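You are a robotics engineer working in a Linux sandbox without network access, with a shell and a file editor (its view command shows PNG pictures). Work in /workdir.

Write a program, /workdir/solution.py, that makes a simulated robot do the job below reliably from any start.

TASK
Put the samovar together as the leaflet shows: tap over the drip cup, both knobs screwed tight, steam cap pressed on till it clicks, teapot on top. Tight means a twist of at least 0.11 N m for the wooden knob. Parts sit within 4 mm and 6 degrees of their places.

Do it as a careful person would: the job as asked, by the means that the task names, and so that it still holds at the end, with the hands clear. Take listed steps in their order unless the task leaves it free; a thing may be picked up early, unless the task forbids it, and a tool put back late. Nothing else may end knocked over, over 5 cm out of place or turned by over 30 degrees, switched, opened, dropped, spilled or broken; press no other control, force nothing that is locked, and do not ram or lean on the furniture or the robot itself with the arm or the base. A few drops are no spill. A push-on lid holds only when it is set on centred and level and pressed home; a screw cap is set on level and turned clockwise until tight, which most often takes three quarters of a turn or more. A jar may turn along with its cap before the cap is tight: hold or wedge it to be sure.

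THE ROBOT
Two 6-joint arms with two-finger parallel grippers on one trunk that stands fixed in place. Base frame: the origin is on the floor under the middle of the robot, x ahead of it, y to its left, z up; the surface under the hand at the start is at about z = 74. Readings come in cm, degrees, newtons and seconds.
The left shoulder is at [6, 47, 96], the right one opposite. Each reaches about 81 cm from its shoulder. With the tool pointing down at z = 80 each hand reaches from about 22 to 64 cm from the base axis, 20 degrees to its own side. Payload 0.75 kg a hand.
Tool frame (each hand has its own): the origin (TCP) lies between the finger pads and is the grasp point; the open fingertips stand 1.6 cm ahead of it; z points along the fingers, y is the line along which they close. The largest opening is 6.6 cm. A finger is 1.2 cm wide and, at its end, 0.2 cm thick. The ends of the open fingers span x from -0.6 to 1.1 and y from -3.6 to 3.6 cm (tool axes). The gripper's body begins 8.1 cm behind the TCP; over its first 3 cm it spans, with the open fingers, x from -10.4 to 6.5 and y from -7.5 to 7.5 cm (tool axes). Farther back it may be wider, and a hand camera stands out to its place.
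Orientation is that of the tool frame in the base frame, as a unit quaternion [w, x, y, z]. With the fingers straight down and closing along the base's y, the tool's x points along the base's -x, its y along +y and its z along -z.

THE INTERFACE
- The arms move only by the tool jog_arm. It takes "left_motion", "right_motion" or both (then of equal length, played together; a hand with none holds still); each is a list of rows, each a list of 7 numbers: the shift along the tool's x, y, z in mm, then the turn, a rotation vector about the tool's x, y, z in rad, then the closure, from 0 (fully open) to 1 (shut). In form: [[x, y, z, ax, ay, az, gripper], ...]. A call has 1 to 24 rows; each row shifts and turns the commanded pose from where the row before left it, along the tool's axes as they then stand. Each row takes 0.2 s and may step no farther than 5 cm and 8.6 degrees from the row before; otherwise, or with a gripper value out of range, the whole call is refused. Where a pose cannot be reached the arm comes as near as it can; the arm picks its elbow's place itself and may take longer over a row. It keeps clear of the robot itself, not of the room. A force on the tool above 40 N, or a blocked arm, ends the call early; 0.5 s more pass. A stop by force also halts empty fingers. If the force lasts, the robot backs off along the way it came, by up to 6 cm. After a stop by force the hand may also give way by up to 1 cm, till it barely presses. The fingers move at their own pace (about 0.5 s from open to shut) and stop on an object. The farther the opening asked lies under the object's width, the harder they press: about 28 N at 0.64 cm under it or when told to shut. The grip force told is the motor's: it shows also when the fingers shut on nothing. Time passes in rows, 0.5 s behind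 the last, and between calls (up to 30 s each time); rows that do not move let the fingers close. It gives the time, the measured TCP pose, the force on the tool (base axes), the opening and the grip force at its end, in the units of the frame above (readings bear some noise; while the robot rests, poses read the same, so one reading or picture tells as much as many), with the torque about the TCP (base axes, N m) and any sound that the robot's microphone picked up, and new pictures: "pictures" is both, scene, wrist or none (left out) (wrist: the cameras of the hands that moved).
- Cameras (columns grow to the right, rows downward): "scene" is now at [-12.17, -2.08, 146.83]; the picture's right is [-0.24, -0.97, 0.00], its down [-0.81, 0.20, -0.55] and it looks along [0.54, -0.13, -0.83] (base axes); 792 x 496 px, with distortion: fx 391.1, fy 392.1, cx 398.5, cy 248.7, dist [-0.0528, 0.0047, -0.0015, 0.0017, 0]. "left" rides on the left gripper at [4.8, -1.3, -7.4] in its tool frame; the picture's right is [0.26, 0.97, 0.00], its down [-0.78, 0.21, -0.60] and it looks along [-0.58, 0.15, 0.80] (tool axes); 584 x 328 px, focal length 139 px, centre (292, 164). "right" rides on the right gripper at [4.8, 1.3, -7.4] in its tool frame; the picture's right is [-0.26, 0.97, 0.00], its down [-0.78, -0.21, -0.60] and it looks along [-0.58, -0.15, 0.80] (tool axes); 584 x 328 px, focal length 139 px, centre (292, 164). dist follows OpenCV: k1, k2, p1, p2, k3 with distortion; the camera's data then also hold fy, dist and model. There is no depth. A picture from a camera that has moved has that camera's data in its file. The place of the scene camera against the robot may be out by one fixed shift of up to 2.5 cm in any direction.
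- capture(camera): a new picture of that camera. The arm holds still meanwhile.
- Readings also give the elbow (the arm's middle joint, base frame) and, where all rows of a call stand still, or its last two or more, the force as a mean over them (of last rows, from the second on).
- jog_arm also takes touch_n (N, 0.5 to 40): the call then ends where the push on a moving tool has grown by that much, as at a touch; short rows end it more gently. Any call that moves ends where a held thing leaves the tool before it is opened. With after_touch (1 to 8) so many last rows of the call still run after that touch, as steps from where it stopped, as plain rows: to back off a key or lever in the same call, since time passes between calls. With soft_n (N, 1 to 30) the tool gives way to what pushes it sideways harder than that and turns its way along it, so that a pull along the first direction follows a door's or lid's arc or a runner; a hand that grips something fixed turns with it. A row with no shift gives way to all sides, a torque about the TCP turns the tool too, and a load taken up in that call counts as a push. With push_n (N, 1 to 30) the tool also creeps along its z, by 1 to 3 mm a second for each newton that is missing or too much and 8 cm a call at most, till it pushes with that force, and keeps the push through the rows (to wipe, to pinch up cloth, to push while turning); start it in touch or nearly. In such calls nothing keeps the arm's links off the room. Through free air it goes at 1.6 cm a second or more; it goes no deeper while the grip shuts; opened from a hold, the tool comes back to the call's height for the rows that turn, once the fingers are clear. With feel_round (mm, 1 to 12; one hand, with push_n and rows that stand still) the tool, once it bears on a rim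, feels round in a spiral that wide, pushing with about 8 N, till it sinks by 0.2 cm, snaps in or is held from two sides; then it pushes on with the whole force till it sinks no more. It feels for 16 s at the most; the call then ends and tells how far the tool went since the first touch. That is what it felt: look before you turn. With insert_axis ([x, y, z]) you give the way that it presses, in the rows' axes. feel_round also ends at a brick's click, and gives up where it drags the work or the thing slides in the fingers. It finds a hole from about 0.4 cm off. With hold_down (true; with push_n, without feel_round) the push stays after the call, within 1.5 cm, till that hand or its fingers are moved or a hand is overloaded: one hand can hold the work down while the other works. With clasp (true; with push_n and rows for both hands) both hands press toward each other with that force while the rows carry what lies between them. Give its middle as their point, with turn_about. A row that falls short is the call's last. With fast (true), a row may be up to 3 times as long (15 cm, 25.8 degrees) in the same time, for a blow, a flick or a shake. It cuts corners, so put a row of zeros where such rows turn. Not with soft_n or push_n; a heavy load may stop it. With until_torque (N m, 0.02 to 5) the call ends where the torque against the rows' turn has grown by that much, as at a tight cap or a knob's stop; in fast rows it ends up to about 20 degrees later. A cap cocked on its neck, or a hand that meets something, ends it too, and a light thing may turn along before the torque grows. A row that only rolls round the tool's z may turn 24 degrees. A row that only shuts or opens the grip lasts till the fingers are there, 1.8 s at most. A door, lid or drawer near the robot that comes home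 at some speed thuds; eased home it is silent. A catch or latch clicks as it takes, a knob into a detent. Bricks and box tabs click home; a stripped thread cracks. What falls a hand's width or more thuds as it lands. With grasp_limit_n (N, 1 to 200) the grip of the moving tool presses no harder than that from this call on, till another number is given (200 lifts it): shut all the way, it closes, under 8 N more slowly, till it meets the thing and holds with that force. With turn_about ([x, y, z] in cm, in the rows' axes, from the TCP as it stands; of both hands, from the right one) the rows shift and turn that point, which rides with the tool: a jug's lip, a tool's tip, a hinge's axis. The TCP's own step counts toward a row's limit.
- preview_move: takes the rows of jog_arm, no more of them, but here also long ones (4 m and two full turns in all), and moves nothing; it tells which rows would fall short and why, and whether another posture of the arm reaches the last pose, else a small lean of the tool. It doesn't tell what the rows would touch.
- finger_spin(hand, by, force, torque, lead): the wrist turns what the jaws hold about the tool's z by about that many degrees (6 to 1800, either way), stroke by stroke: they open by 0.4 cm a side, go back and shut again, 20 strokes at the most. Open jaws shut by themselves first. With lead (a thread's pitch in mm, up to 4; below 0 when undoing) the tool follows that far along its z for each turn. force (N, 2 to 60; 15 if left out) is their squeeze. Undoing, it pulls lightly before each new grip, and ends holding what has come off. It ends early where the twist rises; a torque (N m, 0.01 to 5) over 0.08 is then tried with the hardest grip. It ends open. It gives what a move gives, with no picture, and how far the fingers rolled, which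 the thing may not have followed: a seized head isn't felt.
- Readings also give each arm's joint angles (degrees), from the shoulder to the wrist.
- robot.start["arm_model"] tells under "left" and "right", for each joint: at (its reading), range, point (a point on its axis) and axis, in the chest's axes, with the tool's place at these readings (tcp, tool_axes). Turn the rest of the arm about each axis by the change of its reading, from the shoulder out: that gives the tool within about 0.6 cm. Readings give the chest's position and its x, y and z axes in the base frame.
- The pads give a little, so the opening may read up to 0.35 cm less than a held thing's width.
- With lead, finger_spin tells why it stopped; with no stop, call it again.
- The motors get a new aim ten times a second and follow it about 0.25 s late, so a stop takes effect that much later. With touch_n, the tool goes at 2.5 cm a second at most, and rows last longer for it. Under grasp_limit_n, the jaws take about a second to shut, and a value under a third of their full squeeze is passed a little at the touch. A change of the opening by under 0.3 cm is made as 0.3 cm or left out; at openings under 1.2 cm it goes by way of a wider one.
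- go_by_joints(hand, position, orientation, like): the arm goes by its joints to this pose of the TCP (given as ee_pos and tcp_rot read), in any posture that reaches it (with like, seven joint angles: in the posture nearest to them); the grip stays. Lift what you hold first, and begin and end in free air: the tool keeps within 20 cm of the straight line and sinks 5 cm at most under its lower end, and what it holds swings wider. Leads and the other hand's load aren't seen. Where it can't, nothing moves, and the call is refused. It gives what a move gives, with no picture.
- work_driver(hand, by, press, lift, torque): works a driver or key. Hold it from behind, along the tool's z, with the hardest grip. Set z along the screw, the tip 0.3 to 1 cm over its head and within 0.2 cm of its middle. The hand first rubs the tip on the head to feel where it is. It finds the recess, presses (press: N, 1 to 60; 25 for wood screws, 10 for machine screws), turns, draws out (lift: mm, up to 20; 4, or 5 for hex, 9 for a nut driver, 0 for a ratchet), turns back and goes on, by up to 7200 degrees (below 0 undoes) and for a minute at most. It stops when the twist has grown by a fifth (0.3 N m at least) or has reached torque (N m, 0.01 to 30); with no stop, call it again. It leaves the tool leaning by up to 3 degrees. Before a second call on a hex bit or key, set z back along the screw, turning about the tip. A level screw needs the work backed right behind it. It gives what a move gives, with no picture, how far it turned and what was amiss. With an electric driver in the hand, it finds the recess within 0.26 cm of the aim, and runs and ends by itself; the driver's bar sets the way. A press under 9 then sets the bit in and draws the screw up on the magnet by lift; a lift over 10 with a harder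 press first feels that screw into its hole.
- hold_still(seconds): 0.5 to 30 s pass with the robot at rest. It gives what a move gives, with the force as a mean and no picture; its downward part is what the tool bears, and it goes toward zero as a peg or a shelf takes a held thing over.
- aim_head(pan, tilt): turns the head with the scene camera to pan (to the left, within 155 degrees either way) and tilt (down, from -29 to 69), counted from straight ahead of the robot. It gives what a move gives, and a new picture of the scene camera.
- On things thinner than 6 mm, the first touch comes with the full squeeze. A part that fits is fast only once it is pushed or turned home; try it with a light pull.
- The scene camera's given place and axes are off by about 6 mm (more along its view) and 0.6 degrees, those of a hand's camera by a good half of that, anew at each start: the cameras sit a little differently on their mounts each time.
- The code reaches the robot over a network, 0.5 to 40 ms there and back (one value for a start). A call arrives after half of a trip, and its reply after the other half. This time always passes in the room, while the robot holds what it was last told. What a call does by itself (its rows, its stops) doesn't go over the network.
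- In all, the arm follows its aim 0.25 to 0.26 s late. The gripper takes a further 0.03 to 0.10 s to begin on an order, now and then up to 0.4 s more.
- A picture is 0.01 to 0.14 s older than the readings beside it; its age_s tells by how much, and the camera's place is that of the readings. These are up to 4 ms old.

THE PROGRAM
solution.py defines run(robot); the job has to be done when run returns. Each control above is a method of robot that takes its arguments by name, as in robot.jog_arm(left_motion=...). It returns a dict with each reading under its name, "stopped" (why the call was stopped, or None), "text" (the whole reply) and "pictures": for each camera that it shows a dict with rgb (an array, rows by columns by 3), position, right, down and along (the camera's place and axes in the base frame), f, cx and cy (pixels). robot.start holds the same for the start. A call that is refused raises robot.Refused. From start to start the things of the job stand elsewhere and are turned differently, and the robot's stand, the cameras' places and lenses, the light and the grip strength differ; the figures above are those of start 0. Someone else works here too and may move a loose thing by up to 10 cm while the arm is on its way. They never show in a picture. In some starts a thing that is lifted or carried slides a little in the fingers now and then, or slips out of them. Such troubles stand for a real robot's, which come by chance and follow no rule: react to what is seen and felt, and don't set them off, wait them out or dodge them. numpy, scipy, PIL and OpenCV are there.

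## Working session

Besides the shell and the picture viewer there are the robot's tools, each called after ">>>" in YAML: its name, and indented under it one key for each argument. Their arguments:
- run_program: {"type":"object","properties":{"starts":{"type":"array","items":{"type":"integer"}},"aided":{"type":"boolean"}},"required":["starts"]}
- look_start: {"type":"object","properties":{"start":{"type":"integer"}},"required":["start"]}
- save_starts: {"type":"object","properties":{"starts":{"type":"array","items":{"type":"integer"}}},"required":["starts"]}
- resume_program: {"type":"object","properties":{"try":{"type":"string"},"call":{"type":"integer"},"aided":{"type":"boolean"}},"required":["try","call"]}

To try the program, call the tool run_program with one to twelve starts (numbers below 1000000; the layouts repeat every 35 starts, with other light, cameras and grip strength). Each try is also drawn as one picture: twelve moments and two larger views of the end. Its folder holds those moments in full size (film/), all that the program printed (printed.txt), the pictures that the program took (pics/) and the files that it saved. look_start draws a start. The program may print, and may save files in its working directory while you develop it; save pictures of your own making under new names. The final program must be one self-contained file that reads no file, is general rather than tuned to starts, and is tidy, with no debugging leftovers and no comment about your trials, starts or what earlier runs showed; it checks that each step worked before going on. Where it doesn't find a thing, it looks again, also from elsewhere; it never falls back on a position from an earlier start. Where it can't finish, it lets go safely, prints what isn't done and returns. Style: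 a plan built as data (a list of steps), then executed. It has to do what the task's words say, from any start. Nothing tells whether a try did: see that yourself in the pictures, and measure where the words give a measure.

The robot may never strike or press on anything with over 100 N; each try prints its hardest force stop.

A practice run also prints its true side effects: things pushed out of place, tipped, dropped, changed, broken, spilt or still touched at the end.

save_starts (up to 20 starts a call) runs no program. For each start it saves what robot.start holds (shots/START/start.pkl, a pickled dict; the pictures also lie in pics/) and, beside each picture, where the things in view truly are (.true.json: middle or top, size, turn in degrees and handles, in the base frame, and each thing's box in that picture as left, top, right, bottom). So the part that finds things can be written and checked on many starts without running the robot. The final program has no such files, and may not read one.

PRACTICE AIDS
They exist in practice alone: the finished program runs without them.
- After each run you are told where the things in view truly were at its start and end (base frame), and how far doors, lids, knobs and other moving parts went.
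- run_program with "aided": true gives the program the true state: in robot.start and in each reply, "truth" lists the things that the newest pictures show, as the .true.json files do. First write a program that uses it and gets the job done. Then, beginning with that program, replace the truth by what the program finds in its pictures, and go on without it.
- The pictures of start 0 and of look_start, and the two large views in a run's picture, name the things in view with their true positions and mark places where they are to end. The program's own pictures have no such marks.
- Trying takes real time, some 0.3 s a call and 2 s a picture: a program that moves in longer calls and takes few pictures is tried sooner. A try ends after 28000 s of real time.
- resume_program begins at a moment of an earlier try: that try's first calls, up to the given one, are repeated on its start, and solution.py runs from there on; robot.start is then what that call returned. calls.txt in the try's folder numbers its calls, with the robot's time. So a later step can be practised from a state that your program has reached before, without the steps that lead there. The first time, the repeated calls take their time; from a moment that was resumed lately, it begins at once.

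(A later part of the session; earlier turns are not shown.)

View /workdir/v.png

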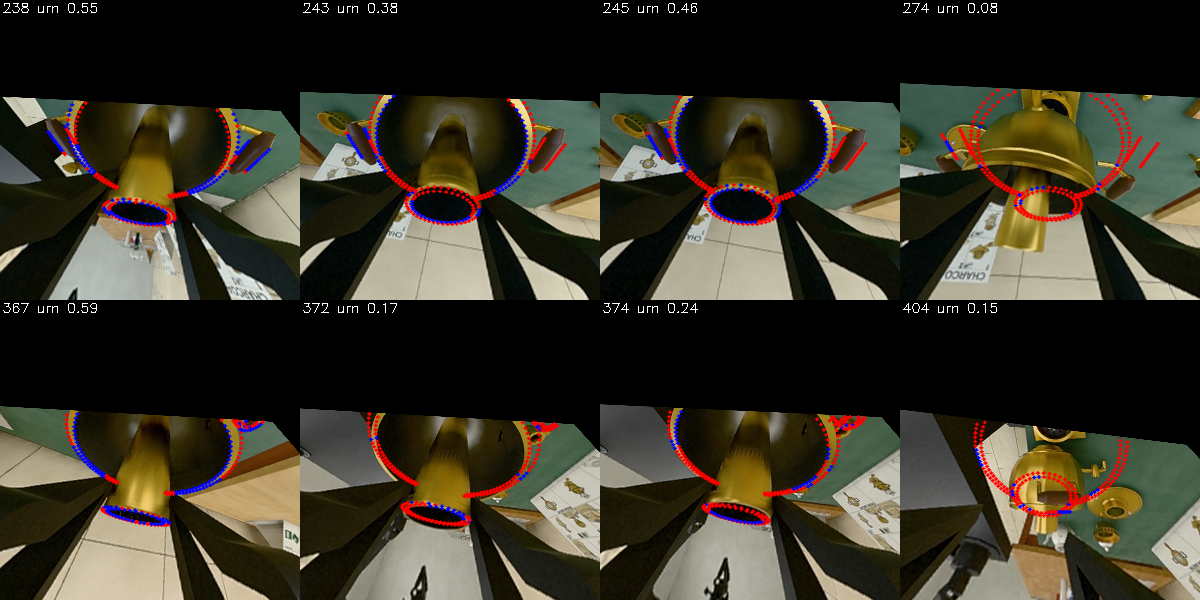

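```bash
cd /workdir/dev; wc -l src/*; cat src/00_head.py src/78_plan.py
```

```text
    10 src/00_head.py
    70 src/10_geometry.py
    69 src/20_kinematics.py
    74 src/30_marks.py
   161 src/40_vision.py
   128 src/50_parts.py
    38 src/55_hand.py
   128 src/60_belief.py
    69 src/65_room.py
   161 src/70_arm.py
    59 src/75_grips.py
   154 src/77_finder.py
    22 src/78_plan.py
   185 src/80_rig.py
    95 src/82_survey.py
   306 src/85_planner.py
   105 src/88_approach.py
   266 src/90_hands.py
   158 src/95_job.py
  2258 total
import copy
import itertools
from collections import namedtuple

import cv2
import numpy as np
from numpy.linalg import inv, norm
from scipy.spatial.transform import Rotation


# ---------------------------------------------------------------- the plan
# Each step: a part, what it goes onto, its seat there, how deep it sinks from the first touch
# to the seat, how it is left there, and the parts that this may shift, which are checked again afterwards.

Step = namedtuple('Step', 'part onto seat depth finish disturbs', defaults=[()])
BODY = ('urn', 'tap key', 'ring lid')

PLAN = [
    Step('foot', None, (0, 0, 0), 0., 'slide'),
    Step('ash pan', 'foot', (0, 0, 2.2), 4., 'rest'),
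    Step('grate', 'foot', (0, 0, 4.4), 1.8, 'rest'),
    Step('urn', 'foot', (0, 0, 5.4), .8, 'rest'),
    Step('tap key', 'urn', (*SOCKET, 4.15), 2.35, 'drop'),
    Step('ring lid', 'urn', (0, 0, 12.4), 5., 'rest'),
    Step('first knob', 'ring lid', (*STUDS[0], 1.), .8, 'screw', BODY),
    Step('second knob', 'ring lid', (*STUDS[1], 1.), .8, 'screw', BODY),
    Step('steam cap', 'ring lid', (*NIPPLE, 1.), .85, 'press', BODY),
    Step('crown', 'ring lid', (0, 0, 3.4), 2., 'rest'),
    Step('teapot', 'crown', (0, 0, 3.19), 1.3, 'centre'),
    Step('teapot lid', 'teapot', (0, 0, 7.3), .6, 'rest', ('teapot',)),
]
STEPS = {step.part: step for step in PLAN}
```

```bash
cd /workdir/dev; cat src/80_rig.py
```

```text
# ---------------------------------------------------------------- rig

PARKED = {hand: solve(hand, shift(26, SHOULDERS[hand][1], 109) @ DOWN) for hand in HANDS}
MODEL_ERROR = spread(.035, .05, .3, .3)
SLIPPED, PUSHED = spread(.6, .6, 6, 6), spread(2, .03, .2, 8)


class Rig:
    """The robot's arms and cameras, and what they have shown so far."""

    def __init__(self, robot):
        self.robot, self.belief, self.reply = robot, Belief(), robot.start
        self.known, self.fastened, self.twins, self.handled, self.snaps = [], [], {}, set(), 0
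        for hand in HANDS:
            self.belief.read(hand, read_joints(robot.start, hand))
            mount = inv(read_pose(robot.start, hand)) @ Picture(robot.start['pictures'][hand]).pose
            self.belief.enter(hand + ' camera', mount, spread(.3, .35, .25, .25), hand)
        self.arms = {hand: Arm(hand, self.call, self.belief) for hand in HANDS}

    def call(self, control, **arguments):
        try:
            self.reply = getattr(self.robot, control)(**arguments)
        except self.robot.Refused as refusal:
            raise Trouble(f'a move was refused: {refusal}') from None
        self.snaps += any(sound in (self.reply.get('heard') or '') for sound in ('snap', 'click'))
        for hand in HANDS:
            self.belief.read(hand, read_joints(self.reply, hand))
        record(self, control, arguments)  #dev
        return self.reply

    def things(self, without=()):
        return [(PARTS[name].shape, self.belief.pose(name)) for name in self.known if name not in without]

    def play(self, name, slide, swing):
        """The covariance of a held part's slip between the pads, by so many cm and degrees."""
        pads = self.belief.pose(self.belief.parents[name]) @ shift(PAD)
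        x, y, z = pads[:3, :3].T
        ways = np.array([np.r_[x, 0, 0, 0] * slide, np.r_[z, 0, 0, 0] * slide,
                         np.r_[np.cross(y, self.belief.pose(name)[:3, 3] - pads[:3, 3]), y] * np.radians(swing)])
        return ways.T @ ways

    def picture(self, source):
        """A new picture of the scene camera or of a hand's, with the robot itself masked."""
        shot = self.robot.capture(camera=source)
        record_shot(self, shot)  #dev
        picture = Picture(shot['pictures'][source], self.belief.pose(source + ' camera'))
        picture.camera = source + ' camera'
        if source in HANDS:
            for hull, side in itertools.product(FINGER_HULLS, (1, -1)):
                corners = apply(self.arms[source].tool, (np.array(hull) + Y * self.reply[source + '_width'] / 2) * [1, side, 1])
                cv2.fillConvexPoly(picture.free, cv2.convexHull(np.clip(picture.project(corners), -3e3, 3e3).astype(np.int32)), 0)
            picture.free = cv2.erode(picture.free, np.ones((5, 5)))
            picture.free[285:] = 0
        hide_platform(picture)
        balls = [ball for hand in HANDS if hand != source for ball in zip(*arm_balls(hand, self.arms[hand].joints, hand_balls(WIDEST)))]
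        return covered(picture, [(Shape(0, [], [(0, 0, radius, -radius, radius)]), shift(middle)) for middle, radius in balls])

    def calibrate(self, hand, data):
        """Learn where a hand's camera sits from a picture of its open fingers."""
        picture = Picture(data)
        picture.camera = hand + ' camera'
        return self.spot(picture, hand, finger_shape(hand), needed=.6)

    def spot(self, picture, name, shape, starts=None, needed=.45, slack=np.zeros((6, 6))):
        """Fit a thing from the best of starts, or near where it is believed, and learn from the fit. None: too little of it shows.

        slack is the covariance of a move that it may have made unnoticed.
        """
        picture.pose, prior = self.belief.pose(picture.camera), self.belief.pose(name)
        screens = self.things([name])
        count = len(placed_marks(picture, shape, prior, screens)[0])
        if count < 18:
            return None
        doubt = self.belief.relation(name, picture.camera)[1] + slack
        loose = 3 * doubt + 4 * MODEL_ERROR
        pixel = norm(prior[:3, 3] + prior[:3, 2] * shape.height - picture.pose[:3, 3]) / picture.focal[0]
        span, swing = 2.8 * np.sqrt(np.linalg.eigvalsh(doubt[:3, :3])[-1]), 2.3 * np.sqrt(doubt[5, 5])
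        pitch = min(5 * pixel / max(shape.radius, 1), .25)
        if not starts and (span > 3 * pixel or swing > pitch):
            yaws = np.degrees(np.arange(-int(swing / pitch), int(swing / pitch) + 1) * pitch)
            starts = [prior] + search(picture, shape, prior, span, yaws, screens, (-.9, 0, .9) if span > 1.5 else (0,), 4)
        fits = [refine(picture, shape, start, prior, loose, screens) for start in starts or [prior]]
        pose, information, share, seen = max(fits, key=lambda fit: fit[2] * min(fit[3], count))
        if shape is LID and seen:
            pose, information = self.fit_lid(picture, pose, prior, loose)
        step = between(prior, pose)
        blur = inv(np.eye(6) + information @ MODEL_ERROR)
        information, pull = blur @ information, blur @ (information + inv(loose)) @ step
        surprise = step @ inv(loose) @ step
        good = bool(share > needed and seen > .6 * count and surprise < 12)
        trace_spot(self, picture, picture.camera, name, shape, screens, pose, step, share, seen, count, surprise, good)  #dev
        if good:
            if slack.any():
                self.belief.loosen(name, slack)
            self.belief.learn(name, picture.camera, information, pull)
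        return good

    def fit_lid(self, picture, pose, prior, doubt):
        """The lid's pose and the information about it, which tells of its turn only where that shows plainly."""
        knobs = [name for name in self.fastened if STEPS[name].finish == 'screw']
        studs, screens = [STEPS[name].seat[:2] for name in knobs], self.things(['ring lid', *knobs])
        turned, plain = best_turn(picture, lid_pins(studs), pose, np.clip(80 * np.sqrt(doubt[5, 5]), 12, 30), screens)
        say('    pins', plain, heading((inv(prior) @ turned)[:3, 0]))  #dev
        shape, pose = (lid_pins(studs, LID_RINGS.edges), turned) if plain else (LID_RINGS, pose)
        return refine(picture, shape, pose, prior, doubt, screens, ROUNDS[2:])[:2]

    def weigh_twin(self, picture, name):
        """Gather evidence on whether a part on the table stands as believed or the other way round."""
        shape, pose = PARTS[name].shape, self.belief.pose(name)
        picture.pose, poses = self.belief.pose(picture.camera), [pose, swung(shape, pose, 180)]
        if shape is LID:
            poses[1] = best_turn(picture, lid_pins(), poses[1], 165, self.things([name]))[0]
        fits = [refine(picture, shape, start, start, spread(.5, .1, 1, 3), self.things([name]))[2:] for start in poses]
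        if max(share for share, _ in fits) > .45:
            self.twins[name] += evidence(*fits[0]) - evidence(*fits[1])
            say('    twin', name, self.twins[name])  #dev
        if self.twins[name] < 0:
            self.belief.enter(name, poses[1], spread(.5, .03, .2, 4))
            self.twins[name] *= -1
        if self.twins[name] > 40:
            del self.twins[name]

    def find(self, picture, name, middle=(50, 0), span=66):
        """Search a picture for a part on the table, and take it up into the belief."""
        part, picture.pose = PARTS[name], self.belief.pose(picture.camera)
        self.known = [other for other in self.known if other != name]
        say('   find', name)  #dev
        rests = part.rests + part.falls * (name in self.handled)
        found = locate(covered(picture, self.things([name, *self.belief.riders(name)])), tones(picture), part, rests, middle, span)
        if found:
            fitted, resting = found
            faceless = part.turns == ANY_TURN and lean(resting) < 45
            self.belief.enter(name, resting, spread(2, .03, .2, .1 if faceless else 8))
            self.known = [other for other in PARTS if other in self.known or other == name]
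            self.spot(picture, name, part.shape, [fitted], needed=.3)
            if part.turns == ONE_WAY or lean(resting) > 45:
                self.twins[name] = 0.
                self.weigh_twin(picture, name)
        return bool(found)

    def study(self, picture):
        """Learn from all parts in a picture; tells for each whether it is where it was believed."""
        eye, zoom = picture.pose[:3, 3], picture.focal[0] / 139
        reach = {name: norm(self.belief.pose(name)[:3, 3] - eye) / zoom for name in self.known}
        order = sorted(self.known, key=lambda name: reach[name] / PARTS[name].shape.radius ** .5)
        seen = {name: self.spot(picture, name, PARTS[name].shape) for name in order if reach[name] < 25 + 5 * PARTS[name].shape.radius}
        for name, good in seen.items():
            pose = self.belief.pose(name)
            if good is None or self.belief.parents[name]:
                continue
            if not good and vanished(covered(picture, self.things([name])), tones(picture), PARTS[name].shape, pose):
                say('VANISHED', name)  #dev
                seen[name] = self.find(picture, name, pose[:2, 3], 14)
            elif name in self.twins:
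                self.weigh_twin(picture, name)
        return seen

    def look(self, source, name=None):
        """Learn from a new picture; tells whether the named part shows, where it was believed or nearby."""
        picture = self.picture(source)
        good = self.study(picture).get(name)
        if good is not False or name not in self.known:
            return good
        shape, pose, parent = PARTS[name].shape, self.belief.pose(name), self.belief.parents[name]
        if parent in HANDS:
            pads = self.belief.pose(parent) @ shift(PAD)
            slides = np.array([shift(x, 0, z) for x, z in itertools.product((-.5, 0, .5), repeat=2)])
            guesses = [(shape, slides, .4, 2)]
            if shape is CAP:
                guesses += [(CAP_BEFORE_BRASS, slides[[4]], .1, 1), (CAP_BEFORE_BRASS, slides, .4, 2)]
            if shape.radius > 4:
                guesses += [(shape, turn(Y, range(-32, 33, 4)), .4, 16)]
            return any(self.spot(picture, name, looks, list(pads @ slips @ inv(pads) @ pose), .58, self.play(name, slide, swing))
                       for looks, slips, slide, swing in guesses)
        if self.spot(picture, name, shape, needed=.55, slack=SLIPPED if parent else PUSHED):
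            return True
        return not parent and self.find(picture, name, pose[:2, 3], 14)

    def watch(self, hand, name, creep):
        """Look at a held part, which may have crept by about so much in the fingers."""
        self.belief.loosen(name, self.play(name, creep, 10 * creep))
        if self.look(hand, name) is False:  #dev
            say('UNSEEN in hand', name)  #dev
        return  #dev
        self.look(hand, name)
```

```bash
cd /workdir/dev; cat src/88_approach.py src/90_hands.py
```

```text
# ---------------------------------------------------------------- approach

POKES = np.array([(0, 0)] * 2 + [turn(Z, angle)[:2, 0] * .27 for angle in (0, 180, 60, 240, 120, 300)]
                 + [turn(Z, angle)[:2, 0] * .48 for angle in range(30, 390, 60)])
THREAD, PITCH = .6, .1  # cm that a knob goes down while it is screwed on, and in one turn
SUNK = .11  # cm by which a knob on its stud lies lower than on the stud's tip


class Approach:
    """A held part on its way down into a seat that is depth deep, at a place in the frame of what it goes onto."""

    def __init__(self, rig, hand, name, onto, place, depth):
        self.rig, self.belief, self.arm = rig, rig.belief, rig.arms[hand]
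        self.name, self.onto, self.place, self.depth = name, onto, place, depth

    @property
    def goal(self):
        return self.belief.pose(self.onto) @ self.place

    @property
    def height(self):
        return self.belief.pose(self.name)[2, 3] - self.goal[2, 3]

    def tool(self, height, aside=(0, 0)):
        """The tool's pose that has the part so high over its goal."""
        return shift(aside, height) @ self.goal @ inv(self.belief.offsets[self.name])

    def settle(self, tool, across, up):
        self.arm.settle(tool, self.belief.offsets[self.name][:3, 3], across, up)
        say('  settled', between(self.goal, self.belief.pose(self.name)) * [1, 1, 1, 57, 57, 57], true_gap(self.rig, self.name))  #dev

    def hover(self):
        self.arm.glide(self.tool(self.depth + 1))
        self.rig.watch(self.arm.hand, self.name, .03)

    def aim(self, aside=(0, 0), across=.07):
        """Come to where a dip leads to the seat's mouth, or so far aside from it."""
        start = self.arm.before_dip(self.tool(self.depth - .12, aside), .62)
        self.arm.glide(start)
        self.settle(start, across, .2)

    def poke(self, aside):
        """Let the part down till it is just inside the seat, or on its rim."""
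        self.aim(aside)
        self.arm.dip(self.height - self.depth + .5)
        say('  poke', aside, between(self.goal, self.belief.pose(self.name)) * [1, 1, 1, 57, 57, 57], true_gap(self.rig, self.name))  #dev

    def insert(self):
        """Lower the part till it is nearly home, trying round about if it lands on the rim."""
        for count, aside in enumerate(POKES):
            if count % 3 == 0:
                self.hover()
            self.poke(aside)
            say(f'  sunk {self.depth - self.height:.2f}')  #dev
            if self.depth - self.height > min(.33, .55 * self.depth):
                break
        else:
            raise Trouble(f'the {self.name} does not go in')
        for _ in range(int(2.5 * self.depth)):
            if self.height > .85:
                self.arm.glide(self.tool(max(self.height - .7, .5), aside), free=False)
        if self.height > 1:
            raise Trouble(f'the {self.name} sticks')

    def set_down(self, height, centred):
        """Bring the part to so high over its goal; where its seat will not centre it, the arm has to."""
        if self.depth:
            self.insert()
        else:
            self.hover()
            self.aim(across=.3)
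        if centred:
            self.rig.watch(self.arm.hand, self.name, .02)
            self.settle(self.tool(height), .07, .1)
        else:
            self.arm.dip(self.height - height, resistance=3)

    def hooked(self):
        """Whether the lid comes along when the knob is lifted a little; if so, both are set down again."""
        lid, down = self.belief.pose(self.onto), self.arm.tool
        self.arm.glide(raised(down, .9), free=False)
        picture = self.rig.picture(self.arm.hand)
        lifted = refine(picture, LID, raised(lid, .2), lid, spread(.2, .4, 3, 2), self.rig.things([self.onto]))[0]
        say('  hooked?', ((lifted - lid) @ self.place)[2, 3], self.arm.tool[2, 3] - down[2, 3], true_gap(self.rig, self.onto))  #dev
        if ((lifted - lid) @ self.place)[2, 3] < .35:
            return False
        self.arm.glide(raised(down, -.1), free=False)
        return True

    def catch_thread(self):
        """Set a knob on its stud. It is on if it sinks deeper than it did beside the hole, or if it holds the lid."""
        self.hover()
        sideways, outward = unit(self.arm.tool[:2, 1]), self.goal[:2, 3] - self.belief.pose(self.onto)[:2, 3]
        self.poke(np.copysign(.6, sideways @ outward) * sideways)
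        self.belief.gauge(self.name, self.onto, self.belief.pose(self.name)[:3, 3], Z, self.depth - self.height, .02)
        on_tip = self.arm.joints
        for aside in POKES:
            if self.hooked():
                return
            self.hover()
            self.poke(aside)
            say(f'  sunk {self.belief.tool(self.arm.hand, on_tip)[0][2, 3] - self.arm.tool[2, 3]:.2f}')  #dev
            if self.belief.tool(self.arm.hand, on_tip)[0][2, 3] - self.arm.tool[2, 3] > SUNK:
                return
        raise Trouble(f'the {self.name} does not find its stud')
# ---------------------------------------------------------------- handling

ON_TABLE, HELD_BY = spread(50, .03, .2, 500), spread(.2, 50, 500, 500)
RELEASE_HEIGHTS = {'drop': .35, 'rest': .25, 'centre': .25, 'stand': -.15}  # cm over the seat
STROKE = 170.  # degrees that the wrist rolls either way
FREE_TURN, MOST_TURN = 1950, 2900  # degrees
RISING, TIGHT = .04, .155  # N m beyond the wrist's friction
LEAN_PER_TWIST = 1.8  # cm for a N m
SCREW_PUSH = 1.5  # N
HARDEST_PRESS = 28.  # N
SHUT = .12  # cm of opening under which the fingers are empty


class Worker(Planner):
    """Picks parts up, carries them and sets them down, looking before each touch."""

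    def __init__(self, robot):
        super().__init__(robot)
        self.held = None

    def forget(self, name):
        """Give up what is believed of a part, so that it is searched for anew; one that bears others stays under them."""
        if not self.belief.riders(name):
            self.belief.hang(name, None)
            self.known = [other for other in self.known if other != name]

    def rest_on_seat(self, name):
        """Take it as known that a part is down on its seat, however it is turned."""
        step = STEPS[name]
        seat = raised(self.seat(name), THREAD * (step.finish == 'screw'))
        seat = seat @ turn(Z, heading((inv(seat) @ self.belief.pose(name))[:3, 0]))
        self.belief.pin(name, step.onto, seat, spread(50 if step.finish == 'centre' else .15, .05, 1, 500))

    def lose(self, name):
        """A part has left the fingers: it lies in its seat if it was just over that, else who knows where."""
        step = STEPS[name]
        offset = (self.belief.pose(name) - self.seat(name))[:3, 3] if step.onto in self.done else np.full(3, np.inf)
        if norm(offset[:2]) < 1.5 and offset[2] < step.depth + 1:
            self.belief.hang(name, step.onto)
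            self.belief.loosen(name, spread(.4, 3, 5, 3))
            self.rest_on_seat(name)
        else:
            self.belief.hang(name, None)
            self.forget(name)

    def confirm(self, hand, name):
        """Look whether a part that has left the fingers lies where it is believed; in doubt, with the head too."""
        if self.look(hand, name) is False and not self.belief.riders(name):
            say('UNCONFIRMED', name)  #dev
            if not self.overlook(name):
                self.forget(name)
                raise Trouble(f'the {name} is not where it was left')

    def check(self, hand, name):
        """Look, and insist that a part on the table is about where it was believed."""
        before = self.belief.pose(name)
        if not self.look(hand, name) and not self.belief.parents[name]:
            self.forget(name)
            raise Trouble(f'the {name} does not show where it was')
        moved = between(before, self.belief.pose(name))
        if norm(moved[:2]) > 2 or norm(moved[3:]) > .2:
            raise Trouble(f'the {name} has moved')

    def grasp(self, name, leg):
        arm, grips, belief = self.arms[leg.hand], leg.grips, self.belief

        def tool(height=0.):
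            return raised(belief.pose(name) @ leg.grip, height)

        if self.missing():
            raise Trouble('lost sight of ' + ', '.join(self.missing()))
        arm.set_fingers(grips.opening)
        self.go(leg.hand, belief.readings_for(leg.hand, tool(grips.rise + 1)))
        self.check(leg.hand, name)
        arm.glide(tool(grips.rise - 2))
        self.check(leg.hand, name)
        arm.settle(tool(grips.rise - 2), PAD, across=.13, up=.3)
        arm.glide(tool(.1))
        arm.settle(tool(), PAD, across=.15, tries=6)
        say('  pick', name, leg.hand, 'miss', between(arm.tool, tool()), arm.joints, true_gap(self, name))  #dev
        arm.bear(0)
        self.handled.add(name)
        width = arm.set_fingers(0)
        say('  width', width)  #dev
        if not max(grips.width - .6, SHUT) < width < grips.width + 1:
            self.forget(name)
            raise Trouble(f'the fingers missed the {name}')
        belief.hang(name, leg.hand)
        belief.loosen(name, spread(.15, .1, 1.5, 1.5))

    def drag(self, name, leg):
        """Turn a part on its seat, or slide it on the table, bearing some of its weight."""
        arm, belief, under = self.arms[leg.hand], self.belief, self.belief.parents[name]
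        place = inv(belief.pose(under)) @ leg.goal
        self.grasp(name, leg)
        leg = leg._replace(goal=belief.pose(under) @ place)
        arm.bear(0 if under else min(leg.grips.load, BORNE_IN_SLIDING))
        for share in (0, .8, .5):
            behind = (arm.aim - arm.aims_for(arm.joints)) * [1, 0, 0, 1, 0, 1] * share
            step = between(belief.pose(name), leg.goal)
            count = int(max(norm(step[:2]), 15 * abs(step[5])) / .6) + 2
            poses = slid(belief.pose(name), leg.goal, np.arange(1, count + 1) / count) @ inv(belief.offsets[name])
            for piece in np.array_split(poses, count // 12 + 1):
                arm.send(arm.aims_for(np.array([belief.readings_for(leg.hand, pose) for pose in piece])) + behind)
                say('  drag', between(leg.goal, belief.pose(name)) * [1, 1, 1, 57, 57, 57], self.reply[leg.hand + '_width'], self.reply[leg.hand + '_contact_force'])  #dev
        belief.loosen(name, spread(.1, .1, 1, 2) if under else spread(.4, .2, 1, 6))
        self.let_go(name, leg, under)
        if under:
            self.rest_on_seat(name)
        self.look(leg.hand, name)
        say('  dragged', between(leg.goal, belief.pose(name)) * [1, 1, 1, 57, 57, 57], true_gap(self, name))  #dev

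    def lift(self, name, leg):
        arm, belief = self.arms[leg.hand], self.belief
        lifted = raised(arm.tool, 3)
        belief.loads[leg.hand] = leg.grips.load
        arm.bear(leg.grips.load)
        for _ in range(3):
            if arm.tool[2, 3] < lifted[2, 3] - .7:
                arm.glide(lifted)
        self.held = name, leg
        point = apply(belief.pose(name) @ leg.grip, PAD[None])[0]
        belief.gauge(name, leg.hand, point, arm.tool[:3, 1], (arm.tool[:3, 3] - point) @ arm.tool[:3, 1], .04)
        self.watch(leg.hand, name, 0)
        say('  in hand', between(inv(leg.grip), belief.offsets[name]) * [1, 1, 1, 57, 57, 57], true_gap(self, name))  #dev

    def fasten(self, name):
        """Take it as known that a part is fixed on its seat."""
        self.held = None
        self.belief.enter(name, shift(STEPS[name].seat), spread(.02, .04, .2, .1), STEPS[name].onto)

    def screw(self, name, leg, free_turn):
        """Turn a knob on its stud: by whole strokes for free_turn degrees, then little by little till it is tight.

        The twist would turn the lid along, so the hand leans the other way as it grows.
        """
        arm, lid = self.arms[leg.hand], self.belief.pose(STEPS[name].onto)
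        self.fasten(name)
        arm.bear(-SCREW_PUSH)
        against = unit(np.cross(Z, arm.tool[:3, 3] - lid[:3, 3]))
        leaning = np.linalg.solve(jacobian(chain(leg.hand, arm.joints)), np.r_[against, 0, 0, 0])
        stud, easy, turned, twists, twist = arm.tool[:3, 3], arm.aim, 0, [], 0
        while twist < TIGHT:
            if turned > MOST_TURN:
                self.belief.hang(name, leg.hand)
                self.held = name, leg
                raise Trouble(f'the {name} does not get tight')
            if arm.aim[5] > STROKE - (60 if twist > RISING else 5):
                arm.send(np.r_[easy[:5], arm.aim[5] - 7 * twist][None])
                holding = arm.tool
                arm.set_fingers(leg.grips.width + .8)
                say('  sprang', (arm.tool - holding)[:3, 3])  #dev
                if norm((arm.tool - holding)[:2, 3]) > .2:
                    arm.settle(holding, across=.12, up=.3)
                arm.roll(-STROKE)
                easy = arm.lowered(arm.aim, PITCH * (twist < RISING))
                arm.send(easy[None])
                if arm.set_fingers(0) < leg.grips.width - .6:
                    self.forget(name)
                    raise Trouble(f'the {name} has come off its stud')
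            step = min(STROKE - arm.aim[5], 3 if twist > RISING else max(free_turn - turned, 6))
            if step > 6:
                arm.roll(arm.aim[5] + step, until_torque=2 * TIGHT)
            else:
                arm.send(np.r_[(easy + leaning * LEAN_PER_TWIST * twist * (twist > RISING))[:5], arm.aim[5] + step][None])
            turned += step
            easy = easy + leaning * ((stud - arm.tool[:3, 3]) @ against) * min(step / 60, .6)
            twists.append(self.reply[leg.hand + '_wrist_torque'][2])
            twist = np.mean(twists[-3:]) - min(np.median(twists), .05)
            if twist > RISING or step > 6: say(f'  TURN {turned:.0f} {twists[-1]} {twist:.3f}', self.reply[leg.hand + '_contact_force'], arm.tool[:3, 3] - self.belief.pose(name)[:3, 3])  #dev
        self.fastened.append(name)

    def press(self, name, leg, snaps):
        """Push a cap down, little by little, till a snap is heard."""
        arm = self.arms[leg.hand]
        free, forces = arm.aims_for(arm.joints), []
        while self.snaps == snaps:
            forces.append(arm.send(np.array([arm.lowered(arm.aim, .2)] * 3))[leg.hand + '_mean force'][2])
            say('  press', forces[-1], arm.tool[2, 3])  #dev
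            if self.snaps == snaps and (forces[-1] > HARDEST_PRESS or len(forces) > 16):
                arm.send(np.linspace(arm.aim, free, 4))
                raise Trouble(f'the {name} does not click')
        self.fasten(name)
        self.fastened.append(name)

    def let_go(self, name, leg, onto):
        arm, belief = self.arms[leg.hand], self.belief
        self.held = None
        if belief.parents[name] == leg.hand:
            belief.hang(name, onto)
            belief.loosen(name, spread(.2, .15, 2, 1))
        else:
            belief.loosen(onto, spread(.1, .02, .2, 5))
            belief.loosen('urn', spread(.05, .02, .2, 2))
            belief.pin(name, leg.hand, shift((arm.tool @ inv(leg.grip) - belief.pose(name))[:3, 3]) @ belief.pose(name), HELD_BY)
        if onto is None:
            belief.pin(name, None, leg.goal, ON_TABLE)
        belief.loads[leg.hand] = 0
        arm.bear(0)
        arm.set_fingers(min(self.reply[leg.hand + '_width'] + 1.1, leg.grips.opening))
        say('  opened', between(belief.pose(name) @ leg.grip, arm.tool) * [1, 1, 1, 57, 57, 57])  #dev
        arm.glide(raised(arm.tool, leg.grips.rise), pace=.5, free=False)

    def deliver(self, name, leg):
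        """Take the held part to the leg's end, and leave it there."""
        belief, snaps = self.belief, self.snaps
        step = STEPS[name] if leg.final else Step(name, None, None, 0., 'stand')
        place, thread = inv(belief.pose(step.onto)) @ leg.goal, THREAD * (step.finish == 'screw')
        approach = Approach(self, leg.hand, name, step.onto, raised(place, thread), step.depth - thread)
        self.go(leg.hand, belief.readings_for(leg.hand, approach.tool(step.depth + 2.5)))
        self.watch(leg.hand, name, .1)
        if step.finish == 'screw':
            approach.catch_thread()
            self.screw(name, leg, FREE_TURN)
        elif step.finish == 'press':
            approach.insert()
            self.press(name, leg, snaps)
        else:
            approach.set_down(RELEASE_HEIGHTS[step.finish], step.finish == 'centre')
        say('  down', between(approach.goal, belief.pose(name)) * [1, 1, 1, 57, 57, 57])  #dev
        felt_home = leg.final and name not in self.fastened and approach.height < .5
        self.let_go(name, leg, step.onto)
        if felt_home and PARTS[name].shape.radius < 4:  # a picture of so small a part tells less
            self.rest_on_seat(name)
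        self.confirm(leg.hand, step.onto if name in self.fastened else name)
        say('  placed', name, between(approach.goal, belief.pose(name)) * [1, 1, 1, 57, 57, 57], true_gap(self, name))  #dev

    def screw_on(self, name, leg):
        """Finish a knob that was left on its stud."""
        self.grasp(name, leg)
        self.screw(name, leg, 0)
        self.let_go(name, leg, STEPS[name].onto)
        self.look(leg.hand, STEPS[name].onto)

    def carry(self, name, leg):
        """Take a part along one leg of its way. A wide one will hide its seat, so that is looked at first."""
        say('LEG', name, leg.hand, f'cost {leg.cost:.1f}', leg.final, self.belief.pose(name)[:3, 3].round(), '->', leg.goal[:3, 3].round(), f'yaw {heading(leg.goal[:3, 0]):.0f} lean {lean(leg.goal):.0f} tilt {180 - lean(leg.goal @ leg.grip):.0f}')  #dev
        onto = STEPS[name].onto if leg.final else None
        place = inv(self.belief.pose(onto)) @ leg.goal
        if onto and PARTS[name].shape.radius > 6 and not self.belief.parents[name]:
            self.go(leg.hand, self.belief.readings_for(leg.hand, raised(leg.goal @ leg.grip, STEPS[name].depth + 1)))
            self.look(leg.hand)
        self.grasp(name, leg)
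        self.lift(name, leg)
        self.deliver(name, leg._replace(goal=self.belief.pose(onto) @ place))

    def recover(self):
        """After trouble: get both hands empty and clear of all things."""
        for hand, arm in self.arms.items():
            name, leg = self.held if self.held and self.held[1].hand == hand else (None, None)
            width, lost = self.reply[hand + '_width'], []
            if name and width < max(leg.grips.width - .6, SHUT):
                name = self.held = None
            if not name:
                lost = [part for part in PARTS if self.belief.parents.get(part) == hand]
                for part in lost:
                    self.lose(part)
                self.belief.loads[hand] = arm.load = 0
                if arm.closure == 1:
                    arm.set_fingers(min(width + 1.5, WIDEST))
            if clearance(*arm_balls(hand, arm.joints, hand_balls(width)), self.things()) < 2 or arm.adrift:
                arm.glide(raised(arm.tool, 6), free=False)
            if name:
                self.deliver(name, self.leg_aside(name, leg))
            for part in set(lost) & set(self.known):
                self.confirm(hand, part)
```

```bash
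cd /workdir/dev; cat src/95_job.py src/82_survey.py
```

```text
# ---------------------------------------------------------------- the job

TRIES = 6
ELBOW_ROOM = Shape(20, [], [(0, 0, 13, 0, 20)])


class Builder(Worker):
    """Carries out the steps of the plan."""

    def unblock(self, name, plan, keep_clear, depth):
        """Move aside a part that leaves plan no room for this one. False: there is none."""
        other = self.blocker(name, plan) if depth < 2 else None
        if other:
            self.stage(other, keep_clear + [(ELBOW_ROOM, shift(self.belief.pose(name)[:2, 3], TABLE))], depth + 1)
        return bool(other)

    def stage(self, name, keep_clear, depth=0, insist=True):
        """Move a part till it can be taken straight to its seat when its turn comes; returns that last leg."""
        def plan(without=()):
            return self.next_leg(name, without, keep_clear)

        for _ in range(6):
            leg = plan()
            if leg.final or np.isinf(leg.cost) and not insist:
                return leg
            if np.isfinite(leg.cost):
                self.carry(name, leg)
            elif not np.allclose(self.lifting_place(name), self.belief.pose(name)):
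                self.slide(name, self.lifting_place(name), keep_clear, depth)
            elif not self.unblock(name, plan, keep_clear, depth):
                break
        raise Trouble(f'no way leads the {name} to its seat')

    def stage_all(self, name, path, keep_clear):
        """Clear a part's path, and make sure that it will put no other part out of reach."""
        for other in self.loose():
            pose = self.belief.pose(other)
            if other not in (name, 'foot'):
                in_the_way = gaps_to(name, path, [(PARTS[other].shape, pose)]).min() < 1.2
                self.stage(other, keep_clear, insist=in_the_way or name != 'foot')

    def slide(self, name, goal, keep_clear=(), depth=0):
        def plan(without=()):
            return self.slide_leg(name, goal, without)

        path = slid(self.belief.pose(name), goal, np.linspace(0, 1, 16))
        keep_clear = list(keep_clear) + [(PARTS[name].shape, pose) for pose in path]
        if depth == 0:
            self.stage_all(name, path, keep_clear)
        for _ in range(4):
            leg = plan()
            if np.isfinite(leg.cost):
                say('SLIDE', name, leg.hand, f'cost {leg.cost:.1f}', leg.final, self.belief.pose(name)[:3, 3], f'yaw {heading(self.belief.pose(name)[:3, 0]):.0f} ->', leg.goal[:3, 3], f'yaw {heading(leg.goal[:3, 0]):.0f} tilt {180 - lean(leg.goal @ leg.grip):.0f}')  #dev
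                return self.drag(name, leg)
            if not self.unblock(name, plan, keep_clear, depth):
                break
        raise Trouble(f'no room to take hold of the {name}')

    def set_up(self, name):
        """Slide the foot till it stands where both hands can build on it."""
        for _ in range(7):
            if not self.choose_site():
                return
            self.slide(name, self.site)
        raise Trouble(f'the {name} does not follow')

    def bring(self, name):
        if name in self.twins and PARTS[name].turns == ONE_WAY:
            self.overlook()
        if name == 'urn':
            self.stage_all(name, self.seat(name)[None], [])
        on_its_stud = STEPS[name].finish == 'screw' and self.belief.parents[name] == STEPS[name].onto
        (self.screw_on if on_its_stud else self.carry)(name, self.stage(name, []))

    def seated(self, name, strictness):
        """Whether a part is down on its seat, however it is turned."""
        step = STEPS[name]
        if self.belief.parents[name] != step.onto or step.finish in ('screw', 'press'):
            return name in self.fastened
        unsure = PARTS[name].turns != ANY_TURN and self.belief.relation(name, step.onto)[1][5, 5] > np.radians(1.3) ** 2
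        say('  yaw doubt', name, np.degrees(self.belief.relation(name, step.onto)[1][5, 5] ** .5))  #dev
        if step.finish == 'centre' or unsure:
            self.overlook()
        offset = inv(self.seat(name)) @ self.belief.pose(name)
        say('  misfit', name, between(np.eye(4), offset) * [1, 1, 1, 57, 57, 57], true_gap(self, name))  #dev
        room = .4 * max(strictness, .7) if step.finish == 'centre' else 1.2
        if (offset[2, 3] > .45 or lean(offset) > 4.5 or norm(offset[:2, 3]) > room) and not self.belief.riders(name):
            return False
        self.rest_on_seat(name)
        return True

    def askew(self, name):
        """By how many degrees a seated part is turned from how it ought to be."""
        turns, offset = PARTS[name].turns, inv(self.seat(name)) @ self.belief.pose(name)
        return 0 if turns == ANY_TURN else min(wrap(heading(offset[:3, 0]) - np.array(turns)), key=abs)

    def put(self, name):
        """Bring a part to its seat, and set it right there, to within a share of what the task allows."""
        self.done = [other for other in self.done if other != name]
        for strictness in (.55, .55, .65, .8, 1):
            if not self.seated(name, strictness):
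                self.bring(name)
            elif abs(self.askew(name)) > 6 * strictness:
                self.slide(name, self.belief.pose(name) @ turn(Z, -self.askew(name)), depth=2)
            else:
                if PARTS[name].turns == ANY_TURN:
                    self.belief.offsets[name] = self.belief.offsets[name] @ turn(Z, -heading(self.belief.offsets[name][:3, 0]))
                return self.done.append(name)
        raise Trouble(f'the {name} does not sit well')

    def do(self, step):
        if self.missing():
            self.survey()
        if step.finish == 'slide':
            self.set_up(step.part)
            self.done.append(step.part)
            return
        for name in (step.part, *step.disturbs):
            self.put(name)

    def attempt(self, step):
        """Carry out a step, mending what goes wrong on the way. False: it can't be done."""
        for tries in range(TRIES):
            try:
                if tries:
                    self.recover()
                checkpoint(self, step)  #dev
                self.do(step)
                return True
            except Trouble as trouble:
                say('TROUBLE', trouble)  #dev
                print(f'{step.part}: {trouble}')
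        return False

    def withdraw(self):
        """End with both hands empty and parked; what can't be put aside is lowered till it touches, and let go."""
        for tries in range(TRIES):
            try:
                if self.held and tries > 2:
                    (name, leg), self.held = self.held, None
                    self.arms[leg.hand].dip(self.belief.pose(name)[2, 3] - TABLE)
                self.recover()
                for hand in HANDS:
                    self.park(hand)
                return
            except Trouble as trouble:
                print(f'withdrawing: {trouble}')


def run(robot):
    builder = Builder(robot)
    builder.wake()
    for step in PLAN:
        if not builder.attempt(step):
            break
    builder.withdraw()
    undone = builder.loose()
    print('Not done: ' + ', '.join(undone) if undone else 'The samovar is put together.')
# ---------------------------------------------------------------- survey

# Places of the tool, pointing down, and the headings in which the left hand looks from them; the right one
# takes their mirror images. The second lot serves only while a part is missing.
VANTAGES = [[(31, 22, 100, -90), (40, 32, 101, 0)], [(32, 16, 100, 90), (50, 22, 102, -100), (44, 20, 102, 120), (28, 4, 101, 0)]]
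RESTING_ARM = Shape(50, [], [(0, 0, 17, 0, 50)])


class Surveyor(Rig):
    """Moves the arms through free air, and finds the parts and the table's edges."""

    def __init__(self, robot):
        super().__init__(robot)
        self.table = np.zeros((0, 2))

    def missing(self):
        return [name for name in PARTS if name not in self.known and name != 'leaflet']

    def park(self, hand):
        if abs(self.arms[hand].joints - PARKED[hand]).max() > 5:
            self.go_alone(hand, PARKED[hand])

    def overlook(self, name=None):
        """Look with the head, with both arms out of its view."""
        for hand in HANDS:
            self.park(hand)
        return self.look('scene', name)

    def go(self, hand, joints):
        """Bring an arm to these readings on a clear path, with the other arm parked."""
        other = HANDS[hand == 'left']
        self.park(other)
        self.go_alone(hand, joints, [(RESTING_ARM, shift(20, SHOULDERS[other][1], 100))])

    def go_alone(self, hand, joints, extra=()):
        arm, balls = self.arms[hand], hand_balls(self.reply[hand + '_width'])
        held = [name for name in self.belief.riders(hand) if name in self.known]
        for name in held:
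            own = shape_balls(PARTS[name].shape)
            balls = np.vstack([balls, np.c_[apply(inv(arm.tool) @ self.belief.pose(name), own[:, :3]), own[:, 3]]])
        errors = self.belief.flaws[hand][LASTING]
        path = find_path(hand, arm.joints + errors, joints + errors, balls, self.things(held) + list(extra))
        if path is None:
            raise Trouble(f'no clear path for the {hand} arm')
        arm.travel(np.array(path[1:]) - errors)

    def wake(self):
        """Bring the arms out of the head's view, and turn it to the table."""
        for hand in HANDS:
            self.calibrate(hand, self.robot.start['pictures'][hand])
            self.arms[hand].jump(PARKED[hand])
        head = Picture(self.call('aim_head', pan=0, tilt=50)['pictures']['scene'])
        self.belief.enter('scene camera', head.pose, spread(1.3, 1.3, .6, .6))

    def note_leaflet(self, picture):
        picture.pose = self.belief.pose(picture.camera)
        pose = locate_leaflet(picture, tones(picture))
        if pose is not None:
            self.belief.enter('leaflet', pose, spread(1, .1, .1, 2))
            self.known = ['leaflet'] + [name for name in self.known if name != 'leaflet']

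    def note_table(self, picture):
        picture.pose = self.belief.pose(picture.camera)
        points = np.vstack([self.table, table_points(picture, tones(picture))])
        self.table = cv2.convexHull(points.astype(np.float32))[:, 0].astype(float)

    def scan(self, picture):
        self.study(picture)
        for name in self.missing():
            self.find(picture, name)

    def survey(self):
        """Look with the head, then with the hands, till every part is found."""
        first = not len(self.table)
        for hand in HANDS:
            self.park(hand)
        pictures = [self.picture('scene')]
        if first:
            self.note_leaflet(pictures[0])
        self.scan(pictures[0])
        for places, hand in itertools.product(VANTAGES, HANDS):
            side = np.sign(SHOULDERS[hand][1])
            for x, y, z, yaw in places:
                joints = solve(hand, shift(x, y * side, z) @ turn(Z, yaw * side) @ DOWN)
                wanted = self.missing() or first and places is VANTAGES[0]
                if wanted and clearance(*arm_balls(hand, joints, hand_balls(WIDEST)), self.things()) > 3:
                    self.go(hand, joints)
                    pictures.append(self.picture(hand))
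                    self.scan(pictures[-1])
                    self.note_table(pictures[-1])
        if first:
            self.note_leaflet(pictures[0])
            self.note_table(pictures[0])
        if self.missing():
            raise Trouble('not found: ' + ', '.join(self.missing()))
```

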